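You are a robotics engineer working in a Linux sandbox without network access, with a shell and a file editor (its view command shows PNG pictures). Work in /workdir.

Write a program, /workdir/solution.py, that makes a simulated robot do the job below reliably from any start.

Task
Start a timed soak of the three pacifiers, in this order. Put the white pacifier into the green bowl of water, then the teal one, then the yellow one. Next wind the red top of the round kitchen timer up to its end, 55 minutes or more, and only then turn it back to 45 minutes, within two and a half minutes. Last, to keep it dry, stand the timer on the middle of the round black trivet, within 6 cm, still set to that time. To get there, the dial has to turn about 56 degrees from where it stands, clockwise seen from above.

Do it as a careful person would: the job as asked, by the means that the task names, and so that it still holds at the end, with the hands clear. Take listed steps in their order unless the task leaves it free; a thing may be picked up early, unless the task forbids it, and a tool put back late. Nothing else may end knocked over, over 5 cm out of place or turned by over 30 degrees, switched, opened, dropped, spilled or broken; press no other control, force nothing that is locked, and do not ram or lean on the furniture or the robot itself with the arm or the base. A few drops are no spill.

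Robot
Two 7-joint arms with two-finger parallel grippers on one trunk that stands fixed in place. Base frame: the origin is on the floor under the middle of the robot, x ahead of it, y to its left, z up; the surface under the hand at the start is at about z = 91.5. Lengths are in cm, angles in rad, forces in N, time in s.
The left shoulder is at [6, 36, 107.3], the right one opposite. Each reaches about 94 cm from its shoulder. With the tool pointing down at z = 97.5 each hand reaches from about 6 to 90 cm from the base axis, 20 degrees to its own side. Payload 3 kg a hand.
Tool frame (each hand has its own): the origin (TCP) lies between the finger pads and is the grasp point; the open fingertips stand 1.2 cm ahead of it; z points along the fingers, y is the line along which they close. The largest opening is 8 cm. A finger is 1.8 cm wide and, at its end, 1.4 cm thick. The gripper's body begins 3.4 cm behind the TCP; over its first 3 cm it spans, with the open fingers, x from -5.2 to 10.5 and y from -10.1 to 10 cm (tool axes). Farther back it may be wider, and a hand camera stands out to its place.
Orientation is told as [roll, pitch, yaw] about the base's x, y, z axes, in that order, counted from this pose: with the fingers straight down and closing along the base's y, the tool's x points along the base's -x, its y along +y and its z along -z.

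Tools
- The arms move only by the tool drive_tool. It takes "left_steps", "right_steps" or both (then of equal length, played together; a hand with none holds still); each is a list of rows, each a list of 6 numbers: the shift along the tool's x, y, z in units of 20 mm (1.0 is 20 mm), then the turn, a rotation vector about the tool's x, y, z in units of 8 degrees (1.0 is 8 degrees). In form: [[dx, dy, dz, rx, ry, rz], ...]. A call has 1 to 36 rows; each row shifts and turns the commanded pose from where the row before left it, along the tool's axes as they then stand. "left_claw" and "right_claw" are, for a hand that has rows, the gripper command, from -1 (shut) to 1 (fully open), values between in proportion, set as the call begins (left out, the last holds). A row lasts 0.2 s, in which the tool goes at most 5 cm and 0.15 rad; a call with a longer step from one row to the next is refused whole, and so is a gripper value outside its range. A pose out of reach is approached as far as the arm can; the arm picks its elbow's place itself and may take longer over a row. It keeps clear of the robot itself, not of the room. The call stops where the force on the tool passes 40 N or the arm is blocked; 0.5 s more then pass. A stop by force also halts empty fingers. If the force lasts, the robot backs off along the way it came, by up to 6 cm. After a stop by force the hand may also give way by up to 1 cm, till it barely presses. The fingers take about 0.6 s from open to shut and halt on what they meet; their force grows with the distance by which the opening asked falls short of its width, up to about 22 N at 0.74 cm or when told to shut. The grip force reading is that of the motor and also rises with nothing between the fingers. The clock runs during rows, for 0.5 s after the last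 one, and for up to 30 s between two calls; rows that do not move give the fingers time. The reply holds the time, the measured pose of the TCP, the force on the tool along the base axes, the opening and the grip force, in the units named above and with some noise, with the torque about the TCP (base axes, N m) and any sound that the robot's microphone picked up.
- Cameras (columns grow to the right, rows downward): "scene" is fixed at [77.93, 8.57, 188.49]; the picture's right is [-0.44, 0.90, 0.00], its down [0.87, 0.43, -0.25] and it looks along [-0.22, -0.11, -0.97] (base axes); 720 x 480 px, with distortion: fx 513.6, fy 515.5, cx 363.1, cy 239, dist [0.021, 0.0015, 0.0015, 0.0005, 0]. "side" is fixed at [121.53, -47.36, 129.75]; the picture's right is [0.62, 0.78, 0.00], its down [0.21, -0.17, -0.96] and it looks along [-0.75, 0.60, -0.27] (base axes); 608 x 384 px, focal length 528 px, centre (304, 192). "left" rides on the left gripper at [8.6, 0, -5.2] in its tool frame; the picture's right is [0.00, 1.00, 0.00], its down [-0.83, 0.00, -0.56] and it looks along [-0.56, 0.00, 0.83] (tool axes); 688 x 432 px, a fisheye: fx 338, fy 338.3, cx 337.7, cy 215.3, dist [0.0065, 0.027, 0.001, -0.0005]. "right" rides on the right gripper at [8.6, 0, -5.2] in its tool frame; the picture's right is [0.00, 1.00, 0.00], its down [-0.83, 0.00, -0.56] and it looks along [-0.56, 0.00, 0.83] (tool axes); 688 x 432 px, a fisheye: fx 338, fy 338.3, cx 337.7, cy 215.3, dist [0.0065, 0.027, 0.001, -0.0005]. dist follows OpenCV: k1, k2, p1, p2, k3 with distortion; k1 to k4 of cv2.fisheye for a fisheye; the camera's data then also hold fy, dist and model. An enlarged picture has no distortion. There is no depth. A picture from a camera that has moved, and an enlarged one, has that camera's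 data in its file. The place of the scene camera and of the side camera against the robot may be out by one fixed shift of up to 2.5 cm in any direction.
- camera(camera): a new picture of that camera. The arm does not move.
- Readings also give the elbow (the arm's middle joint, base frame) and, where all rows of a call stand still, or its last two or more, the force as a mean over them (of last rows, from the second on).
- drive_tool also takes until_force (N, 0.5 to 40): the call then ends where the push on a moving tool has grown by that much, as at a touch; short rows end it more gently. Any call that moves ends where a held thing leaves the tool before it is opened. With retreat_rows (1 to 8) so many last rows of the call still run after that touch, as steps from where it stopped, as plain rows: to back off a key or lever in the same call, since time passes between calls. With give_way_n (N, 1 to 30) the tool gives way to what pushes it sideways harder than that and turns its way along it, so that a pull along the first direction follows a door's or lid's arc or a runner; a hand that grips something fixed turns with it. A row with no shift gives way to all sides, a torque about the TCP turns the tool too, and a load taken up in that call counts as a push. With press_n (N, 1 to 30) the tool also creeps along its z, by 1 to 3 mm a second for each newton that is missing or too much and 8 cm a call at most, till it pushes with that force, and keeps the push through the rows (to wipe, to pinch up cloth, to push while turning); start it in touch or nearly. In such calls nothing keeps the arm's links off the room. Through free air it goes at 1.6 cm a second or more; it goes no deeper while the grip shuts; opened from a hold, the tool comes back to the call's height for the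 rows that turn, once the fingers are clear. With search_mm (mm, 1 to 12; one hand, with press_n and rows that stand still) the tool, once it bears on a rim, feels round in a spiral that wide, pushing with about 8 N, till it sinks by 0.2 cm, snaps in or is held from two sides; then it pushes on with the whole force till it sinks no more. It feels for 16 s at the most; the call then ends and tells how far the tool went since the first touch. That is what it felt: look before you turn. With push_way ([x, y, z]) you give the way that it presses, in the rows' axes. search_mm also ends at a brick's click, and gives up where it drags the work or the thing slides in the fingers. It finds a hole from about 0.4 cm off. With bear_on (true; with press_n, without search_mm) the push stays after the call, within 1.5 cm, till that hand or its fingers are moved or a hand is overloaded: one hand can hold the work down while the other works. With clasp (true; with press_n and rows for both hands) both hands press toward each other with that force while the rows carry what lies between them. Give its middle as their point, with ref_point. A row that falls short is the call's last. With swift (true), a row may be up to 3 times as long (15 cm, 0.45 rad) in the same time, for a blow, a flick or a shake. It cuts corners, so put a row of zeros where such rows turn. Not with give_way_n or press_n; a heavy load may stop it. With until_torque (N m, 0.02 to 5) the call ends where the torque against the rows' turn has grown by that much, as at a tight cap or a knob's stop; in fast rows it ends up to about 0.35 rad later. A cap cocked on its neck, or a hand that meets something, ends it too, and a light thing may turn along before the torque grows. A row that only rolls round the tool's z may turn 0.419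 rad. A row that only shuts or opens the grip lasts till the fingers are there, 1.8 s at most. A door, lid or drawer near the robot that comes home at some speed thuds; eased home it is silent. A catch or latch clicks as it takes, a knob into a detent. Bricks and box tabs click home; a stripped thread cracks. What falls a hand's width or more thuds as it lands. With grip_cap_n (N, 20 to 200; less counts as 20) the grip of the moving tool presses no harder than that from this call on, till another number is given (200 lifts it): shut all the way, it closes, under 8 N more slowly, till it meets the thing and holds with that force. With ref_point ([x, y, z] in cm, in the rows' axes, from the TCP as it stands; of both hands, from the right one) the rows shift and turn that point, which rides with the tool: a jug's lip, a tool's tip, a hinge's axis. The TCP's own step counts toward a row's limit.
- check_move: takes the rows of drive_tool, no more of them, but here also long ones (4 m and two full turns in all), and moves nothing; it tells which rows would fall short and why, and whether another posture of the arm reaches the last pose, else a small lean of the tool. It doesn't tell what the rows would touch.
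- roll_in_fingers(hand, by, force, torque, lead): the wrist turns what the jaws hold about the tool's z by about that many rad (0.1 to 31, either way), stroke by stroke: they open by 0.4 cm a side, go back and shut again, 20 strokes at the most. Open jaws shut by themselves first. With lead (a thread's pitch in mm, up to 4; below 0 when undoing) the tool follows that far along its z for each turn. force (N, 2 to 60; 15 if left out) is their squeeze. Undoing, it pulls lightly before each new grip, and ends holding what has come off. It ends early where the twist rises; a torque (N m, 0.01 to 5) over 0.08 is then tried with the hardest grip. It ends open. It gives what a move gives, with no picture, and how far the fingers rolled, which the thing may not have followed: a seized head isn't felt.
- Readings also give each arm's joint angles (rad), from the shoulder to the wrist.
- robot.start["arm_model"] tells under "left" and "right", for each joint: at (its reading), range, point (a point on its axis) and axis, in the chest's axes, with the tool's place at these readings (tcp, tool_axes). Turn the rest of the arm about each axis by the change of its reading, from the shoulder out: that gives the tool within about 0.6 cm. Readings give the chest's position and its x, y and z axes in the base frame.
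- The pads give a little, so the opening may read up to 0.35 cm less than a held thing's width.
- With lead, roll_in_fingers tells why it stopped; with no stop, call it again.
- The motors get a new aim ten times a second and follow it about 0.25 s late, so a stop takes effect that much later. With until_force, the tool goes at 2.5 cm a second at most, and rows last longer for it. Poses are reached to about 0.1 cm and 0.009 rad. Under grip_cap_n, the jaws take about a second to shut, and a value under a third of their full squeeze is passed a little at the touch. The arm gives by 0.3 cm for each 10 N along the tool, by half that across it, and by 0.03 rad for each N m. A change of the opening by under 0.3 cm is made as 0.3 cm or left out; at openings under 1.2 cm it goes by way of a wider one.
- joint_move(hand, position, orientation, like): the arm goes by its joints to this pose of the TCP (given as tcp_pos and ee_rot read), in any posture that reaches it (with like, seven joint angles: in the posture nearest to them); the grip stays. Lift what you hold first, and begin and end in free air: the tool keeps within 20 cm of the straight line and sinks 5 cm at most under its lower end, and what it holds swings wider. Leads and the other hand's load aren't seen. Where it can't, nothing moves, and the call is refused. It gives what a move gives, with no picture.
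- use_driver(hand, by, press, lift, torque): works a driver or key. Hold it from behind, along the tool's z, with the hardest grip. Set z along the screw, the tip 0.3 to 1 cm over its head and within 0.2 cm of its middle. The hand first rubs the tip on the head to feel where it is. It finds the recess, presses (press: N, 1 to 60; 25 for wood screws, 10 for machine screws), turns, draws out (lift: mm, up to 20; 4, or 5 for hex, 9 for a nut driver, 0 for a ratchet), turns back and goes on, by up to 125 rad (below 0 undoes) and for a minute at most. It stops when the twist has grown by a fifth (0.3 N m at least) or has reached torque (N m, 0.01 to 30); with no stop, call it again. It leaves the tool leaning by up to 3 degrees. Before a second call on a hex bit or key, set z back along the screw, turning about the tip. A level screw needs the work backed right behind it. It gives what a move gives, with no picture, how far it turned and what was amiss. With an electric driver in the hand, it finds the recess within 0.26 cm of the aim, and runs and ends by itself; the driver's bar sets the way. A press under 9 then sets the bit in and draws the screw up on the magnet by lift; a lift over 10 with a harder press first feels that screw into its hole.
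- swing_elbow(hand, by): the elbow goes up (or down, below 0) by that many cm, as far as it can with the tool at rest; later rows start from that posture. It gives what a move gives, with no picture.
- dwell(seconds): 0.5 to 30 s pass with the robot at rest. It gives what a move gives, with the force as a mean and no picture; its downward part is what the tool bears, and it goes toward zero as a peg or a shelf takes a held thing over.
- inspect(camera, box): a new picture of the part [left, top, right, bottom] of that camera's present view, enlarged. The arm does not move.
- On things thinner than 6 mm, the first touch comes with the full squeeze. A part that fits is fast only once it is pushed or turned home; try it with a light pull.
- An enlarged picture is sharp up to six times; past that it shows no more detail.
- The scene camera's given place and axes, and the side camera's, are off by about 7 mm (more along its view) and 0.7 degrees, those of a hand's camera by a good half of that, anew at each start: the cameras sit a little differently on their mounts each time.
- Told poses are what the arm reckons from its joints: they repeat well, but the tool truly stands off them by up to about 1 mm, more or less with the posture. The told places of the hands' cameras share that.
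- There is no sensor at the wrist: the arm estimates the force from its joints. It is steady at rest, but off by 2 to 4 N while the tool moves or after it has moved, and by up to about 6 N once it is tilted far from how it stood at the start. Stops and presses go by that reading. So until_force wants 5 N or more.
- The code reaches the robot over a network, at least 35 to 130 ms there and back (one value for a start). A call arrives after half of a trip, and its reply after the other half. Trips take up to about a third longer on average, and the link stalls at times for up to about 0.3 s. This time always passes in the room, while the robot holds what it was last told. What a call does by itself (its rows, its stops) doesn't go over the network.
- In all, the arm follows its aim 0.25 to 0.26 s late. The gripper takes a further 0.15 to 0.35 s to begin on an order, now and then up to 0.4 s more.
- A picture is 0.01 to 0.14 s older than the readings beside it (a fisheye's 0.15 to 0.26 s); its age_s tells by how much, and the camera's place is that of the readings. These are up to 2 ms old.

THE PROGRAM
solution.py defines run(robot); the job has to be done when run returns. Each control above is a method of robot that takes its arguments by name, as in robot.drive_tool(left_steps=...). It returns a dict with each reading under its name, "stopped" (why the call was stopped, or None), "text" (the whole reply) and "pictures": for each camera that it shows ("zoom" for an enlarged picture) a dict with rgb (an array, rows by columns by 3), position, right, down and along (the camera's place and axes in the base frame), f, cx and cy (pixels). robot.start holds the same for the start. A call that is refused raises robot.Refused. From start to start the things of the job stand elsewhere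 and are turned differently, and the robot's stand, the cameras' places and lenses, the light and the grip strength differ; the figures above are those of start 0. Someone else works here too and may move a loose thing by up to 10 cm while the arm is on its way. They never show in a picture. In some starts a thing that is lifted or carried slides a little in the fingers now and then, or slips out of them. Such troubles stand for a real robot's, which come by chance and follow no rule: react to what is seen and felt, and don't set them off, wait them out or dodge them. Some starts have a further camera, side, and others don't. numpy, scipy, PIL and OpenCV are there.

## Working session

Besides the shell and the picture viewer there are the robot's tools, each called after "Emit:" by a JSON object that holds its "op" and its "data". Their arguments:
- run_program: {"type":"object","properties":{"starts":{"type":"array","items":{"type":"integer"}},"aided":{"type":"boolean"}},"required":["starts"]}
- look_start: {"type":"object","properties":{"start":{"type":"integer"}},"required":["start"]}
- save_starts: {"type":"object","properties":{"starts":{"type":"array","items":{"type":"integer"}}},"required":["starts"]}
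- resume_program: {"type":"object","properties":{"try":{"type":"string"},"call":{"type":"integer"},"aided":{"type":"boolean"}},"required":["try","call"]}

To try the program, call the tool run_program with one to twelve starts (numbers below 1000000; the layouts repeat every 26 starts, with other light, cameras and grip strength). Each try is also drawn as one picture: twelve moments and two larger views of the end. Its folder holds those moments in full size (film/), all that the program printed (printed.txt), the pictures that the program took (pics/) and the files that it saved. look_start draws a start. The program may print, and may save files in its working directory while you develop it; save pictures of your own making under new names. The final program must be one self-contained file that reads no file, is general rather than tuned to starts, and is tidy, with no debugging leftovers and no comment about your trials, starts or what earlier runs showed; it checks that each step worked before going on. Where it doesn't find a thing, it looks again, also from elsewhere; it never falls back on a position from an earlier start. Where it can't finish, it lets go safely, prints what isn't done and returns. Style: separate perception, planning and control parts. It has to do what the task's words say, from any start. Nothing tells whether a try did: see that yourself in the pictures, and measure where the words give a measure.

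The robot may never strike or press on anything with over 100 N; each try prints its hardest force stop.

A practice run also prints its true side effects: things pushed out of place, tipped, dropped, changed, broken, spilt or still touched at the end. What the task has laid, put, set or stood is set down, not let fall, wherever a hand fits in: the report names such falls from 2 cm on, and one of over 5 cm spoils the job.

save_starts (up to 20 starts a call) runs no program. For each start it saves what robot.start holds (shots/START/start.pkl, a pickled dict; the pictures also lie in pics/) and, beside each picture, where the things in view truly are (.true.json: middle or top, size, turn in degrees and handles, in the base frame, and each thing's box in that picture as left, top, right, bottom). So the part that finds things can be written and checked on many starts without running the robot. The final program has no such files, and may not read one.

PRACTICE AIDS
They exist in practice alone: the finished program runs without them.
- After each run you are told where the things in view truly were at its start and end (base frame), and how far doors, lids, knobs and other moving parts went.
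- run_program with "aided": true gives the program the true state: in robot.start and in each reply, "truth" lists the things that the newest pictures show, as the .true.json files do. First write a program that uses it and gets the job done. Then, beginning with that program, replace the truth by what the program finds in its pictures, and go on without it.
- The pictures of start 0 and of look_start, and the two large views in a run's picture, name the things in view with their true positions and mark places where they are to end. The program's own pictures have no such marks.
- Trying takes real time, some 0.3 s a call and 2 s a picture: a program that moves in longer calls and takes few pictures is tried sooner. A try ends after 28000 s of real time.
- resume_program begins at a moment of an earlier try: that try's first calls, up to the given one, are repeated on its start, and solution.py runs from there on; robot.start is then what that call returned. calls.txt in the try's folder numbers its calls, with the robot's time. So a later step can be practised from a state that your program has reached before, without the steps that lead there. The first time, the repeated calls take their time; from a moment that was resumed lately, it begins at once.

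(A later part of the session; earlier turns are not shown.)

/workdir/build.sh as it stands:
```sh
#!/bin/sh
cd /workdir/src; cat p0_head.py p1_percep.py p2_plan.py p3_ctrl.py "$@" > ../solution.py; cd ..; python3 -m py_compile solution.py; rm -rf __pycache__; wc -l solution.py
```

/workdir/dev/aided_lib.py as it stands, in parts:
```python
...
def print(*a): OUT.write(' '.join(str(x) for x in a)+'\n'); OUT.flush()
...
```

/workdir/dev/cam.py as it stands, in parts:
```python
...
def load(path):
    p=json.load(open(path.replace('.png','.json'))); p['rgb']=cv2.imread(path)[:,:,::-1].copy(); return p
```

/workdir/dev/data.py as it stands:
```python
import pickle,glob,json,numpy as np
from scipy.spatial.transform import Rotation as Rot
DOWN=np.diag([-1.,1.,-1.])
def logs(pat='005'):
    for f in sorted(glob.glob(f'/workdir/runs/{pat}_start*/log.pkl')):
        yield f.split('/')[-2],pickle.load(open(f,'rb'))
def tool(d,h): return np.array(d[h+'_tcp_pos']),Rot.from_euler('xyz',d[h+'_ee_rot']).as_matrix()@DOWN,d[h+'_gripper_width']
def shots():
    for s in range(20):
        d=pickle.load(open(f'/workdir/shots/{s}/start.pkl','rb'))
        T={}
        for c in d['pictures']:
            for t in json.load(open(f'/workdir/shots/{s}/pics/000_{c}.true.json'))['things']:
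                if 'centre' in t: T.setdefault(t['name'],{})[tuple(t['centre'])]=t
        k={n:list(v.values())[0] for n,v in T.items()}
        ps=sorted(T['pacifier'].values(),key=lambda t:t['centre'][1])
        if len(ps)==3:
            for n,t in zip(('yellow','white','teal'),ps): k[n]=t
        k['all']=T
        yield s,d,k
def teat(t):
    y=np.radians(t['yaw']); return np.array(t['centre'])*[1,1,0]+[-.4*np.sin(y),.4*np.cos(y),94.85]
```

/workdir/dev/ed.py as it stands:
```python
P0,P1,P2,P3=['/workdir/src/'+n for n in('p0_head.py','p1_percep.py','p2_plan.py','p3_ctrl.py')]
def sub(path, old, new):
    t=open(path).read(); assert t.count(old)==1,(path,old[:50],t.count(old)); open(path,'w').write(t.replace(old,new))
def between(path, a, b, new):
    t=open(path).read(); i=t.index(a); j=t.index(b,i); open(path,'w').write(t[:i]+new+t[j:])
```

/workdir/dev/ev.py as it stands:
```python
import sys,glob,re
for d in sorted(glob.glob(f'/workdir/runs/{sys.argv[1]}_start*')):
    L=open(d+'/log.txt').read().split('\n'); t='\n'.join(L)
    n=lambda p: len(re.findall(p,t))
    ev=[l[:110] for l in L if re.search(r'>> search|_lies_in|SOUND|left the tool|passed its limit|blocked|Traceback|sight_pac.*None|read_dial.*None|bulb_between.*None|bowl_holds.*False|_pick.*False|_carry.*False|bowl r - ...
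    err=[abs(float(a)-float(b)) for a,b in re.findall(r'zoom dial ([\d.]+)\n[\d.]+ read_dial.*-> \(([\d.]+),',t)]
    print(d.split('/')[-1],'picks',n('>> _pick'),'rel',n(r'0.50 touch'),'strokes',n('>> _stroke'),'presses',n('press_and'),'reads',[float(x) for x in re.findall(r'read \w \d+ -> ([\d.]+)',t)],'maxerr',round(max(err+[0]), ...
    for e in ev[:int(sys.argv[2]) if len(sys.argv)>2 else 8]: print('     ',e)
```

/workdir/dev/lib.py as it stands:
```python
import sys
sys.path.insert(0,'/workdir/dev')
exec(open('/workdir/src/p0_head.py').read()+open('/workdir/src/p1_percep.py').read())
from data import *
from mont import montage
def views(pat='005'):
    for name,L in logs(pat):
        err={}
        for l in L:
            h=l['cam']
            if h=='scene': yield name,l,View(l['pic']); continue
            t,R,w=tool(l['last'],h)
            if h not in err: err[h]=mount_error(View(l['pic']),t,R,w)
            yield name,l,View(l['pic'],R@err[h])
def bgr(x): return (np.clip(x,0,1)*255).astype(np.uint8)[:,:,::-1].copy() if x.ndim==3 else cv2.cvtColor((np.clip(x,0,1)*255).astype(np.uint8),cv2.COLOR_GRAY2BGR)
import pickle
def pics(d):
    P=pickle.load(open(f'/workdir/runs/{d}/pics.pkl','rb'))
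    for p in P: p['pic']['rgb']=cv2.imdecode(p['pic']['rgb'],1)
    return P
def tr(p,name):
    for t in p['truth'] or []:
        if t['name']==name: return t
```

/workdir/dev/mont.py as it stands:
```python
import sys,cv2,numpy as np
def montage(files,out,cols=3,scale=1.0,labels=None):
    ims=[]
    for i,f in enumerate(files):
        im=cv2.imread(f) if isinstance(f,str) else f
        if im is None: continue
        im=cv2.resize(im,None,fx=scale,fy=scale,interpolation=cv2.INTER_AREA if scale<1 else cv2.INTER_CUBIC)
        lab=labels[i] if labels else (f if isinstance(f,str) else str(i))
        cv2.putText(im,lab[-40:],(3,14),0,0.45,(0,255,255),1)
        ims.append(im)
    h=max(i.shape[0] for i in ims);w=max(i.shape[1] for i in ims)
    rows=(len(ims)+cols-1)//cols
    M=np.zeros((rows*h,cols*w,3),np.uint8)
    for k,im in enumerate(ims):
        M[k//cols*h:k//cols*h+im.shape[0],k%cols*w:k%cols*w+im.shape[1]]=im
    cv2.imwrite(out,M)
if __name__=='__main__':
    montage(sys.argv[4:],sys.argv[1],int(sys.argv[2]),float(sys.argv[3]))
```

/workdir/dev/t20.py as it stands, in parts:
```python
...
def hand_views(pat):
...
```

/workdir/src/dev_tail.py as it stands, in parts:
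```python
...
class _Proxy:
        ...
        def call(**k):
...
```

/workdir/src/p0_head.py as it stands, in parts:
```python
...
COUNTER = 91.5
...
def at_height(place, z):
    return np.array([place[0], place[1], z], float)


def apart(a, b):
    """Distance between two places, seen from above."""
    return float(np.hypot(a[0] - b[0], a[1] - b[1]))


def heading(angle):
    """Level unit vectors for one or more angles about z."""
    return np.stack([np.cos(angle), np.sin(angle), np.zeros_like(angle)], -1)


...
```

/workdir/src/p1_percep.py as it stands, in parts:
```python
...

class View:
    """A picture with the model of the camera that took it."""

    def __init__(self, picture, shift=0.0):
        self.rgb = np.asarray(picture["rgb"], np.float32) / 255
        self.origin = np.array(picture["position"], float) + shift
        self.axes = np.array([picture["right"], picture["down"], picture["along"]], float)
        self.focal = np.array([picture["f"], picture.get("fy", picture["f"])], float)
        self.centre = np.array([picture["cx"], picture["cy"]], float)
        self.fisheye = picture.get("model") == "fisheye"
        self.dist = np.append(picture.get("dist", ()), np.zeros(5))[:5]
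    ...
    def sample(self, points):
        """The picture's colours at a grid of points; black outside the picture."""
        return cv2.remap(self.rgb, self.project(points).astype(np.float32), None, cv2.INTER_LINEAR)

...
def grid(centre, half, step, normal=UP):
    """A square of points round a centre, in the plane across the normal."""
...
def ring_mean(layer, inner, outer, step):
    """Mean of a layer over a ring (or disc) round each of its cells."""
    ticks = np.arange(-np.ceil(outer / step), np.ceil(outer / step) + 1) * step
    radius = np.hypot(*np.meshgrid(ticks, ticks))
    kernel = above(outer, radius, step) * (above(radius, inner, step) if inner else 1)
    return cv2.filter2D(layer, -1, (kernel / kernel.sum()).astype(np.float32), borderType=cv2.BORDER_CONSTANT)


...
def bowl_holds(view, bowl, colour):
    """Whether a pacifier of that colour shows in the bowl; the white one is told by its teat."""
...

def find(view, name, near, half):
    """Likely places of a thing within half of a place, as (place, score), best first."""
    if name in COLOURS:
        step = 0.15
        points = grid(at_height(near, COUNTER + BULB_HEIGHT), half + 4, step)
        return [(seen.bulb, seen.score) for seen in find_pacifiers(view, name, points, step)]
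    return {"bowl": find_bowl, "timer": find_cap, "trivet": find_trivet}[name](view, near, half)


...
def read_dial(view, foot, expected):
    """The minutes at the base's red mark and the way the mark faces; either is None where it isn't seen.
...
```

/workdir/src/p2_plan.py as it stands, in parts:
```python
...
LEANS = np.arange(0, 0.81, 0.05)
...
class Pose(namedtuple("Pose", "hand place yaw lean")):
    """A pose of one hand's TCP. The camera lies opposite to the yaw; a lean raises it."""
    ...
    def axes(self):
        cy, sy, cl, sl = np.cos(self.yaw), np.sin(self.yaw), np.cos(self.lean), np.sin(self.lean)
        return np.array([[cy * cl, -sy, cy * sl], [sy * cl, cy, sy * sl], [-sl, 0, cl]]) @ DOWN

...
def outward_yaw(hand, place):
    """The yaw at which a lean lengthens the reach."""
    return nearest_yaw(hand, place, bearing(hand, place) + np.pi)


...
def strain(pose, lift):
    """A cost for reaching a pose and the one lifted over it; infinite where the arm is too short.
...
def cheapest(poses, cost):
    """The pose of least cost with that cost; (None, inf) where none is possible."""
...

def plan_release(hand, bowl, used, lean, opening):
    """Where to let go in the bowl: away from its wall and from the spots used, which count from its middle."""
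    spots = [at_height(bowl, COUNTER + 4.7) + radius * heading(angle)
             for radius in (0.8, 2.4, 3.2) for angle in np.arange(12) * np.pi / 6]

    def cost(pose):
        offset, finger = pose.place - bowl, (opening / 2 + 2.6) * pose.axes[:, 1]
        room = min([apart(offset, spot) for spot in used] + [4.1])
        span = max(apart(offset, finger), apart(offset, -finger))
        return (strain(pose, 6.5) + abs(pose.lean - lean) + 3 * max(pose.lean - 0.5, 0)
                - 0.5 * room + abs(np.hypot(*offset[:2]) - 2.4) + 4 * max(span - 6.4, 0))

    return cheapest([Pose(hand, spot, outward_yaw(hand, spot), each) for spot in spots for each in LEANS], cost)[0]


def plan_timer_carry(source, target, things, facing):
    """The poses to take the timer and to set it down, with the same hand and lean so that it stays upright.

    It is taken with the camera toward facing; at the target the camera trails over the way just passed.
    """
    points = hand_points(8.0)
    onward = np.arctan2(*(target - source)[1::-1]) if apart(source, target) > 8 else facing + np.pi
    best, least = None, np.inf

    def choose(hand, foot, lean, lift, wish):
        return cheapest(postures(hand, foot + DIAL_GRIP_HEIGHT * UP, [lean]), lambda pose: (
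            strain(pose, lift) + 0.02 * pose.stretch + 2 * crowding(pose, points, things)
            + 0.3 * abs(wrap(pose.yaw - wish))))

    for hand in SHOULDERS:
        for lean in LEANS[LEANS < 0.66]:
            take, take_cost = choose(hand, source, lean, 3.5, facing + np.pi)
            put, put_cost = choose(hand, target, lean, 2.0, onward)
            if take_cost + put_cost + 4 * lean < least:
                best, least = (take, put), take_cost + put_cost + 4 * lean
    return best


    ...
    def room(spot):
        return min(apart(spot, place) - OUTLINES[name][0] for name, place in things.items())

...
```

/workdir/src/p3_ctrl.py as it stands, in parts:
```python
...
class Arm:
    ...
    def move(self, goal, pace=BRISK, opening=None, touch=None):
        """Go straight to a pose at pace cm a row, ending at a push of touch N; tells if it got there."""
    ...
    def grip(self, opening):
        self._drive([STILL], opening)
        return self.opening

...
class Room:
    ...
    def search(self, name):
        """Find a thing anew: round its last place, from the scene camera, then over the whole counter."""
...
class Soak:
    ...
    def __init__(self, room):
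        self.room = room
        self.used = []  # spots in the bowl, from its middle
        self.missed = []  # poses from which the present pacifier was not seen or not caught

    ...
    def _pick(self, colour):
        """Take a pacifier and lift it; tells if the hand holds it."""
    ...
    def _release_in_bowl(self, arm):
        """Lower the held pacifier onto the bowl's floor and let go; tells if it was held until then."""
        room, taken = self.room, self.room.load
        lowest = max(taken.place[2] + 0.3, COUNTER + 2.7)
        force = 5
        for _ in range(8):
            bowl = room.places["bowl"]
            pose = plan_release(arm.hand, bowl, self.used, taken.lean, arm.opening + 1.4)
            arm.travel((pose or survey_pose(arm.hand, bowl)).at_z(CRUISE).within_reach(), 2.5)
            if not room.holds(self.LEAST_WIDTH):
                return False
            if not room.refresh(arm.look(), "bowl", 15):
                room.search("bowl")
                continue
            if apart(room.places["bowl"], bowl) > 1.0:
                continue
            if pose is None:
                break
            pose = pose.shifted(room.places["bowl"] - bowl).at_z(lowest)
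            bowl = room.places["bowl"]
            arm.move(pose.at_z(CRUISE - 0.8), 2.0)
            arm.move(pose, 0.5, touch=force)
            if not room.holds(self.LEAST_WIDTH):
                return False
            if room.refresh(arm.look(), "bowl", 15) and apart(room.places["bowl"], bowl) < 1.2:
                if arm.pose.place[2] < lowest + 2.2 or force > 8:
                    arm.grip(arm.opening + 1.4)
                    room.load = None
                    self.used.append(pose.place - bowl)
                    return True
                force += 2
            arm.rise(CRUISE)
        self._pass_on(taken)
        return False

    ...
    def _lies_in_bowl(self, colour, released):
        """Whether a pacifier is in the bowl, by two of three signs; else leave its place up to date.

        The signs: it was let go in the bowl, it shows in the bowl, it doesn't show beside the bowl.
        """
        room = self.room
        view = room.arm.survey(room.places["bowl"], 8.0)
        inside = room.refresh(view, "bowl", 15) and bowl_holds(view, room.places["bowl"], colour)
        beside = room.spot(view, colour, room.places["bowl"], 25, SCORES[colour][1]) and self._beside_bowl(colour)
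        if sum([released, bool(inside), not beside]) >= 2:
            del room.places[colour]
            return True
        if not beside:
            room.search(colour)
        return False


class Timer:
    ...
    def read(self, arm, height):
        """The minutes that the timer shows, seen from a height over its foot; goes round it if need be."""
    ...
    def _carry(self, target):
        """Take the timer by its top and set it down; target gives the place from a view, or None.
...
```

```bash
cd /workdir/dev && python3 ev.py 015 4 | cut -c1-190; sed -n '/>> put_in yellow/,/>> set/p' ../runs/015_start10/log.txt | cut -c1-180 | grep -v 'find timer'; cat v3.py
```

```text
015_start10 picks 3 rel 5 strokes 3 presses 3 reads [46.36, 58.03, 46.2, 45.51, 45.37] maxerr 0 END 169.2 cpu 6.0
      34.3 >> _lies_in_bowl white True
      38.4 _lies_in_bowl white True -> True
      59.7 >> _lies_in_bowl teal True
      64.3 _lies_in_bowl teal True -> True
015_start11 picks 3 rel 5 strokes 2 presses 2 reads [46.34, 57.75, 45.59, 45.35] maxerr 0 END 161.2 cpu 5.6
      34.4 >> _lies_in_bowl white True
      38.9 _lies_in_bowl white True -> True
      60.7 >> _lies_in_bowl teal True
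      65.3 _lies_in_bowl teal True -> True
015_start12 picks 3 rel 5 strokes 2 presses 2 reads [46.47, 57.54, 45.93, 45.63] maxerr 0 END 154.4 cpu 5.6
      32.5 >> _lies_in_bowl white True
      37.4 _lies_in_bowl white True -> True
      57.8 >> _lies_in_bowl teal True
      62.4 _lies_in_bowl teal True -> True
015_start14 picks 3 rel 3 strokes 2 presses 2 reads [46.51, 56.88, 45.66, 45.45] maxerr 0 END 146.8 cpu 4.8
      31.7 >> _lies_in_bowl white True
      36.0 _lies_in_bowl white True -> True
      56.6 >> _lies_in_bowl teal True
      60.9 _lies_in_bowl teal True -> True
015_start17 picks 3 rel 4 strokes 2 presses 2 reads [46.59, 46.38, 57.29, 45.86, 45.6] maxerr 0 END 161.1 cpu 5.1
      32.0 >> _lies_in_bowl white True
      37.0 _lies_in_bowl white True -> True
      57.9 >> _lies_in_bowl teal True
      62.4 _lies_in_bowl teal True -> True
015_start2 picks 3 rel 3 strokes 2 presses 2 reads [46.6, 57.61, 45.67, 45.48] maxerr 0 END 153.3 cpu 4.9
      34.5 >> _lies_in_bowl white True
      38.9 _lies_in_bowl white True -> True
      59.7 >> _lies_in_bowl teal True
      64.6 _lies_in_bowl teal True -> True
015_start34 picks 3 rel 6 strokes 2 presses 2 reads [46.24, 57.44, 46.07, 45.8] maxerr 0 END 167.4 cpu 5.4
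      38.6 >> _lies_in_bowl white True
      43.5 _lies_in_bowl white True -> True
      64.8 >> _lies_in_bowl teal True
      69.2 _lies_in_bowl teal True -> True
015_start4 picks 3 rel 5 strokes 2 presses 2 reads [46.3, 57.57, 45.6, 45.42] maxerr 0 END 169.6 cpu 5.7
      36.1 >> _lies_in_bowl white True
      40.9 _lies_in_bowl white True -> True
      63.3 >> _lies_in_bowl teal True
      68.2 _lies_in_bowl teal True -> True
015_start7 picks 3 rel 3 strokes 2 presses 2 reads [46.66, 57.88, 45.54, 45.3] maxerr 0 END 150.2 cpu 4.8
      31.9 >> _lies_in_bowl white True
      36.3 _lies_in_bowl white True -> True
      57.1 >> _lies_in_bowl teal True
      61.5 _lies_in_bowl teal True -> True
015_start8 picks 3 rel 4 strokes 2 presses 2 reads [46.56, 58.0, 45.73, 45.42] maxerr 0 END 149.7 cpu 5.2
      36.5 >> _lies_in_bowl white True
      39.8 _lies_in_bowl white True -> True
      58.7 >> _lies_in_bowl teal True
      63.0 _lies_in_bowl teal True -> True
64.3 >> put_in yellow
64.3 >> _pick yellow
64.3 plan_grasp right [63.72 -25.29 94.80] (4.00, 2.10) () -> <r [63.62 -25.31 95.34] y3.32 l0.20>
   pic12 call49 right  pac[87.4, -16.2, 94.5]t55
68.6 find bowl [86.37 -14.55 97.10] 12 -> ()
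68.6 sight_pacifier yellow [63.72 -25.29 94.80] 5.00 -> S([63.13 -22.99 94.80] m[63.57 -23.01 93.20] 0.79)
68.6 plan_grasp right [63.13 -22.99 94.80] (4.00, 2.10) () -> <r [63.02 -23.01 95.34] y3.36 l0.20>
   pic13 call51 right  pac[87.4, -16.2, 94.5]t55
69.8 find bowl [86.37 -14.55 97.10] 12 -> ()
69.8 sight_pacifier yellow [63.13 -22.99 94.80] 5.00 -> S([63.12 -22.94 94.80] m[63.50 -22.86 93.20] 0.82)
74.5 move r <r [63.02 -22.96 95.34] y3.36 l0.20> 1.00 touch=8 -> True at <r [63.03 -22.99 95.31] y3.37 l0.20> w4.0
75.6 grip r 2.10 -> 2.10
76.8 grip r 0 -> 0.82
78.3 _pick yellow -> True
78.3 >> _release_in_bowl r
   pic14 call58 right  pac[87.4, -16.2, 94.5]t55 pac[88.8, -16.1, 100.7]t12
81.4 find bowl [86.37 -14.55 97.10] 15 -> (([86.43 -14.64 97.10], 0.61))
   STOP call 60 stopped in row 6 (right hand): the force on the tool changed by as muc [1.5, -0.4, -0.9] [-0.1, 0.6, -0.1]
84.3 move r <r [88.51 -15.84 95.60] y3.38 l0.40> 0.50 touch=5 -> False at <r [88.50 -15.80 99.81] y3.38 l0.40> w0.82
   pic15 call61 right  pac[87.4, -16.2, 94.5]t55 pac[88.7, -16.2, 98.1]t12
84.3 find bowl [86.43 -14.64 97.10] 15 -> (([86.32 -14.66 97.10], 0.57))
   pic16 call64 right  pac[87.4, -16.2, 94.5]t55 pac[88.7, -16.2, 100.8]t12
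86.5 find bowl [86.32 -14.66 97.10] 15 -> (([86.46 -14.63 97.10], 0.79))
   STOP call 66 stopped in row 7 (right hand): the force on the tool changed by as muc [1.0, 0.9, -0.4] [0.1, 0.0, -3.0]
89.6 move r <r [88.54 -15.83 95.60] y3.38 l0.40> 0.50 touch=7 -> False at <r [88.56 -15.75 99.70] y3.37 l0.40> w0.82
   pic17 call67 right  pac[87.4, -16.3, 94.4]t55 pac[88.8, -16.1, 98.0]t13
89.6 find bowl [86.46 -14.63 97.10] 15 -> (([86.31 -14.65 97.10], 0.52))
   pic18 call70 right  pac[87.3, -16.3, 94.5]t55 pac[88.7, -16.2, 100.8]t12
91.8 find bowl [86.31 -14.65 97.10] 15 -> (([86.46 -14.62 97.10], 0.81))
   STOP call 72 stopped in row 7 (right hand): the force on the tool changed by as muc [1.2, -0.7, -0.8] [-0.4, -0.4, -1.3]
94.8 move r <r [88.54 -15.82 95.60] y3.38 l0.40> 0.50 touch=9 -> False at <r [88.59 -15.82 99.81] y3.38 l0.41> w0.82
   pic19 call73 right  pac[87.3, -16.3, 94.4]t55 pac[88.9, -16.2, 98.1]t13
94.8 find bowl [86.46 -14.62 97.10] 15 -> (([86.34 -14.68 97.10], 0.55))
95.8 grip r 2.22 -> 2.22
95.8 _release_in_bowl r -> True
95.8 >> _lies_in_bowl yellow True
   pic20 call78 right  pac[87.2, -16.2, 94.5]t55 pac[91.3, -15.9, 96.1]t48
100.4 find bowl [86.34 -14.68 97.10] 15 -> (([86.38 -14.55 97.10], 0.91))
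100.4 bowl_holds [86.38 -14.55 97.10] yellow -> True
100.4 find yellow [86.38 -14.55 97.10] 25 -> (([91.03 -15.52 94.80], 0.61), ([87.96 -15.35 94.80], 0.56))
100.4 _lies_in_bowl yellow True -> True
100.4 >> set 
from lib import *
P=pics(sys.argv[1]); idx=[int(x) for x in sys.argv[2].split(',')]
montage([P[i]['pic']['rgb'][:,:,::-1].copy() for i in idx],'m1.png',int(sys.argv[4]) if len(sys.argv)>4 else 3,float(sys.argv[3]) if len(sys.argv)>3 else .85,[str(i) for i in idx])
```

```bash
cd /workdir/dev && python3 v3.py 015_start10 11,14,15,19,20 0.75; grep -h "0.50 touch" ../runs/015_*/log.txt | sed 's/.*move r <r \[\(.*\)\] y.*l\(.*\)> 0.50 touch=\(.\) -> \(.*\) at <r \[\(.*\)\] y.*/\1 l\2 f\3 \4 \5/' | awk '{printf "%s %s %s dz=%.1f | ", $4,$5,$6,$9-$3} NR%6==0{print ""}'
```

```text
l0.20 f5 False dz=0.9 | l0.35 f5 False dz=0.4 | l0.40 f5 False dz=4.2 | l0.40 f7 False dz=4.1 | l0.40 f9 False dz=4.2 | l0.30 f5 False dz=0.9 | 
l0.35 f5 False dz=0.5 | l0.55 f5 False dz=4.5 | l0.55 f7 False dz=4.4 | l0.55 f9 False dz=3.3 | l0.20 f5 False dz=0.4 | l0.50 f5 False dz=0.9 | 
l0.20 f5 False dz=3.8 | l0.20 f7 False dz=3.7 | l0.20 f9 False dz=3.6 | l0.20 f5 False dz=0.4 | l0.20 f5 False dz=0.7 | l0.15 f5 False dz=0.6 | 
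l0.20 f5 False dz=0.3 | l0.40 f5 False dz=0.9 | l0.20 f5 False dz=3.4 | l0.20 f7 False dz=0.6 | l0.20 f5 False dz=0.4 | l0.20 f5 False dz=0.8 | 
l0.20 f5 False dz=0.9 | l0.25 f5 False dz=3.1 | l0.25 f7 False dz=0.4 | l0.40 f5 False dz=1.8 | l0.45 f5 False dz=4.3 | l0.45 f7 False dz=4.2 | 
l0.45 f9 False dz=4.0 | l0.20 f5 False dz=1.0 | l0.25 f5 False dz=0.4 | l0.40 f5 False dz=3.8 | l0.40 f7 False dz=3.5 | l0.40 f9 False dz=3.2 | 
l0.20 f5 False dz=0.4 | l0.30 f5 False dz=0.9 | l0.20 f5 False dz=0.4 | l0.25 f5 False dz=4.1 | l0.25 f7 False dz=0.4 | l0.40 f5 False dz=1.7 | 
l0.45 f5 False dz=0.8 | 
```

View /workdir/dev/m1.png

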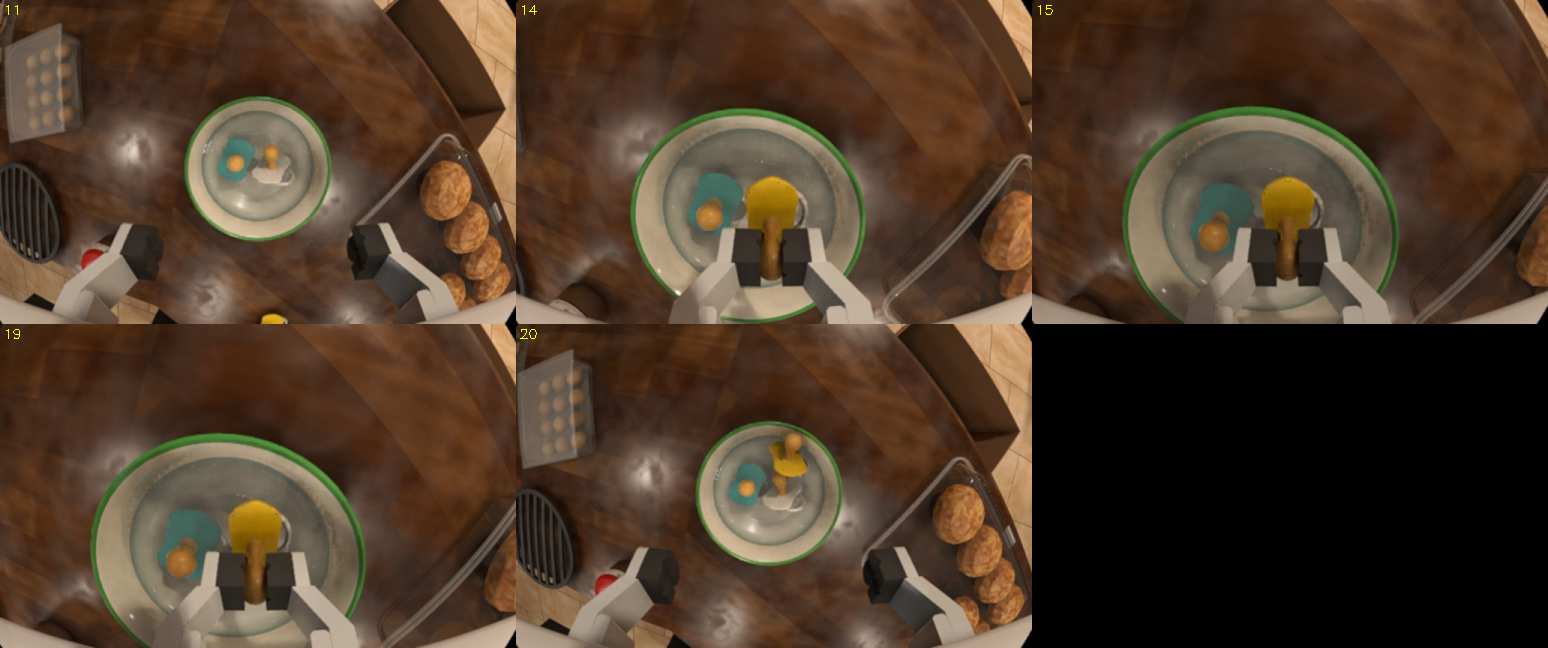

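```bash
cd /workdir/dev && cat > t29.py <<'E'
from t20 import *
import re
B=[]
for pat in ('015','010','014','013'):
  logs_={}
  for d,i,p,v,t,w in hand_views(pat):
    log=logs_.setdefault(d,open(f'/workdir/runs/{d}/log.txt').read())
    m=re.search(rf'pic{i} call.*\n(?:.*(?:mount_error|find bowl).*\n)*[\d.]+ bowl_holds \[(.*?)\] (\w+)',log)
    if not m: continue
    bowl=np.array(m.group(1).split(),float); col=m.group(2)
    qs=[q for q in p['truth'] if q['name']=='pacifier' and apart(q['centre'],bowl)<5.5]
    if qs and len(qs)<3: B.append((d,i,col,qs,v,bowl,w))
pickle.dump(B,open('B2.pkl','wb')); print(len(B))
E
python3 t29.py; cat > t30.py <<'E'
from lib import *
B=pickle.load(open('B2.pkl','rb'))
def occ(view,bowl):
    step=0.15
    points=grid(at_height(bowl,COUNTER+2.5),6,step); rgb=view.sample(points)
    log=np.log(cv2.GaussianBlur(rgb,(0,0),1)+0.05); r=np.hypot(*(points-bowl).transpose(2,0,1)[:2])
    dx,dy=np.gradient(log,step,axis=(0,1)); g=np.hypot(dx,dy).max(2)
    e=(g>0.3)&(r<4.4)
    return rgb,e
ims=[];lab=[]
for d,i,col,qs,v,bowl,w in B[:24]:
    rgb,e=occ(v,bowl); a=bgr(rgb); b=a.copy(); b[e]=(0,0,255)
    for q in qs: cv2.circle(b,(int(40+(q['centre'][1]-bowl[1])/.15),int(40+(q['centre'][0]-bowl[0])/.15)),2,(255,0,0),-1)
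    ims+=[a,b]; lab+=[f"{d[1:3]}{d[9:]} {i}",' '.join(str(q['tilt']) for q in qs)]
montage(ims,'m1.png',12,1.55,lab)
E
python3 t30.py
```

```text
78
```

View /workdir/dev/m1.png

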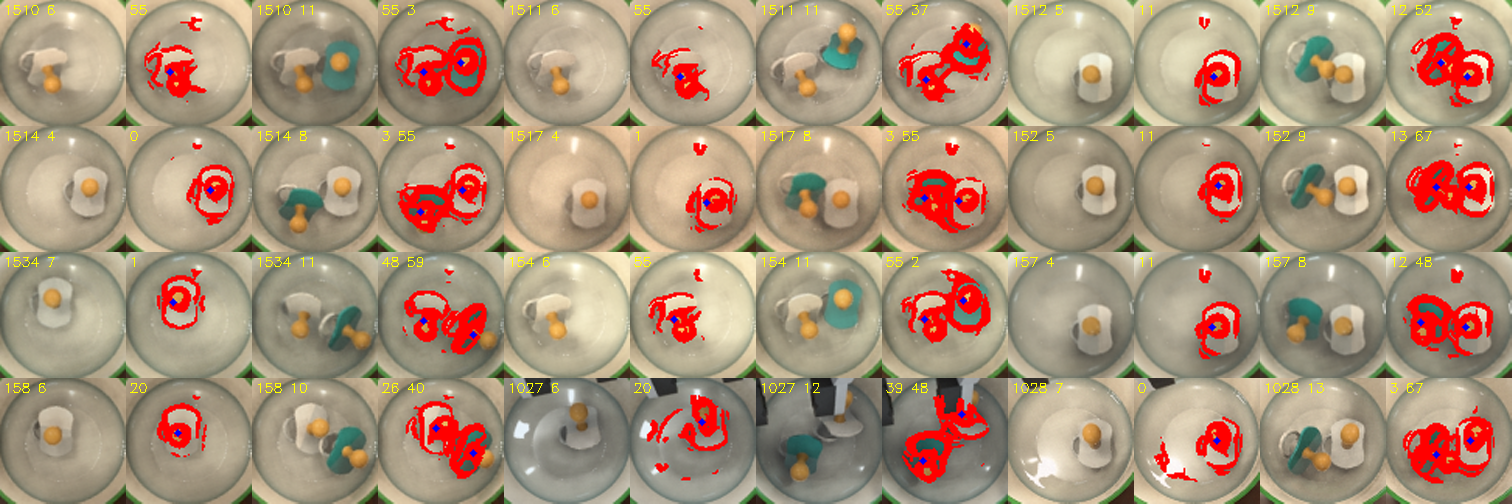

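```bash
cd /workdir/dev; python3 - <<'E'
from ed import *
sub(P1,'def find(view, name','''def bowl_clutter(view, bowl):
    """Points, counted from the bowl's middle, that cover what lies in it; told by sharp edges under the water."""
    points = grid(at_height(bowl, COUNTER + 2.5), 6, CLUTTER_STEP)
    offsets = (points - bowl)[..., :2]
    light = np.log(cv2.GaussianBlur(view.sample(points), (0, 0), 1) + 0.05)
    edges = np.hypot(*np.gradient(light, CLUTTER_STEP, axis=(0, 1))).max(2) > 0.3
    edges &= np.linalg.norm(offsets, axis=-1) < 4.4
    return offsets[ring_mean(edges.astype(np.float32), 0, 0.8, CLUTTER_STEP) > 0.3]


def find(view, name''')
sub(P1,'''

class View:''','''CLUTTER_STEP = 0.15  # between the points that cover what lies in the bowl


class View:''')
between(P2,'def plan_release(','def plan_timer_carry','''def plan_release(hand, bowl, clutter, blocked, lean, opening):
    """Where to let go in the bowl of what was taken with a lean: off the wall, the clutter and the blocked poses."""
    spots = [at_height(bowl, COUNTER + 4.7) + radius * heading(angle)
             for radius in (0.8, 1.8, 2.5, 3.2) for angle in np.arange(16) * np.pi / 8]

    def cost(pose):
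        offset, finger = pose.place - bowl, (opening / 2 + 2.6) * pose.axes[:, 1]
        foot = offset - 2.5 * (pose.lean - lean) * heading(pose.yaw)
        covered = np.sum(np.linalg.norm(clutter - foot[:2], axis=-1) < 2.3) * CLUTTER_STEP ** 2
        span = max(apart(offset, finger), apart(offset, -finger))
        return (strain(pose, 6.5) + abs(pose.lean - lean) + 3 * max(pose.lean - 0.5, 0)
                + 0.5 * covered + abs(np.hypot(*foot[:2]) - 2.3) + 4 * max(span - 6.4, 0)
                + 1.5 * sum(apart(pose.place, other.place) < 1.5 for other in blocked))

    return cheapest([Pose(hand, spot, outward_yaw(hand, spot), each) for spot in spots for each in LEANS], cost)[0]


''')
sub(P3,"self.used = []  # spots in the bowl, from its middle","self.clutter = np.zeros((0, 2))  # where the pacifiers in the bowl lie, from its middle")
sub(P3,'''        force = 5
        for _ in range(8):
            bowl = room.places["bowl"]
            pose = plan_release(arm.hand, bowl, self.used, taken.lean, arm.opening + 1.4)''','''        blocked = []
        for _ in range(9):
            bowl = room.places["bowl"]
            pose = plan_release(arm.hand, bowl, self.clutter, blocked, taken.lean, arm.opening + 1.4)''')
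sub(P3,"arm.move(pose, 0.5, touch=force)","arm.move(pose, 0.5, touch=5 + 1.5 * len(blocked))")
sub(P3,'''lowest + 2.2 or force > 8:
                    arm.grip(arm.opening + 1.4)
                    room.load = None
                    self.used.append(pose.place - bowl)
                    return True
                force += 2''','''lowest + 2.2 or len(blocked) == 3:
                    arm.grip(arm.opening + 1.4)
                    room.load = None
                    return True
                blocked.append(pose)''')
sub(P3,'''            del room.places[colour]
''','''            self.clutter = bowl_clutter(view, room.places["bowl"])
            del room.places[colour]
''')
E
cat > t31.py <<'E'
from lib import *
exec(open('/workdir/src/p2_plan.py').read())
import time
B=pickle.load(open('B2.pkl','rb'))
ims=[];lab=[]
for d,i,col,qs,v,bowl,w in [b for b in B if b[6]>7][:36]:
    c=bowl_clutter(v,bowl); t=time.time(); p=plan_release('right',bowl,c,[],0.2,2.3); t=time.time()-t
    a=bgr(v.sample(grid(at_height(bowl,COUNTER+2.5),6,.1)))
    for x,y in c: a[int(60+x/.1),int(60+y/.1)]=(0,0,255)
    f=p.place-bowl-2.5*(p.lean-.2)*heading(p.yaw); cv2.circle(a,(int(60+f[1]/.1),int(60+f[0]/.1)),23,(255,0,0),1)
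    ims.append(a); lab.append(f"{d[1:3]}{d[9:]} {i} l{p.lean:.2f}")
montage(ims,'m1.png',12,1.05,lab); print(t)
p=Pose('right',np.zeros(3),3.3,.4); print(p.axes[:,2],heading(p.yaw))
E
python3 t31.py
```

```text
0.1301746368408203
[ 0.38454274  0.06142907 -0.92106099] [-0.98747977 -0.15774569  0.        ]
```

View /workdir/dev/m1.png

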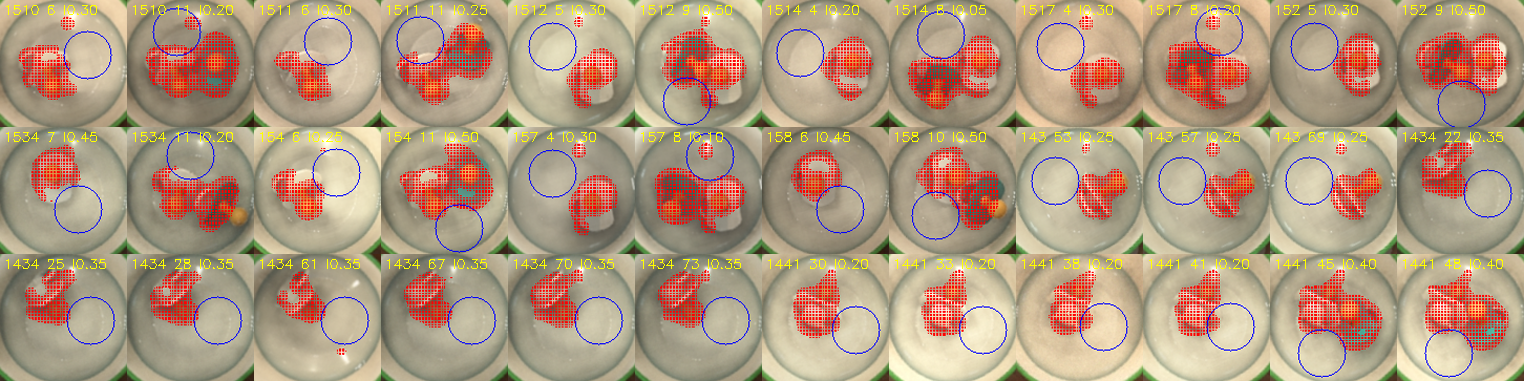

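```bash
cd /workdir/dev; python3 - <<'E'
from ed import *
sub(P2,"+ 0.5 * covered + abs(np.hypot(*foot[:2]) - 2.3) +","+ 0.5 * covered + (np.hypot(*foot[:2]) - 2.3) ** 2 +")
E
cat > ev.py <<'E'
import sys,glob,re,pickle,numpy as np
for d in sorted(glob.glob(f'/workdir/runs/{sys.argv[1]}_start*')):
    L=open(d+'/log.txt').read().split('\n'); t='\n'.join(L)
    n=lambda p: len(re.findall(p,t))
    ev=[l[:120] for l in L if re.search(r'>> search|>> unload|_lies_in_bowl \w+ False|_lies_in.*-> False|SOUND|left the tool|passed its limit|blocked|Traceback|sight_pac.*None|read_dial.*None|bowl_holds.*False|_pick.*False|_carry.*False|bowl \w -> False|move \w <[^>]*>( [\d.]+)?( [\d.]+| None)? -> False',l)]
    rel=[f'{float(b)-float(a):.1f}' for a,b in re.findall(r'move \w <\w \[\S+ \S+ (\S+)\][^\n]*0.50 touch[^\n]*at <\w \[\S+ \S+ (\S+)\]',t)]
    print(d.split('_start')[-1],'picks',n('>> _pick'),'rel',*rel,'strokes',n('>> _stroke'),'reads',*re.findall(r'read \w \d+ -> ([\d.]+)',t),'grips',*re.findall(r'grip \w 0 -> (\S+)',t),L[-2])
    for e in ev[:int(sys.argv[2]) if len(sys.argv)>2 else 8]: print('     ',e)
E
cd ..; ./build.sh dev_tail.py
```

```text
1279 solution.py
```

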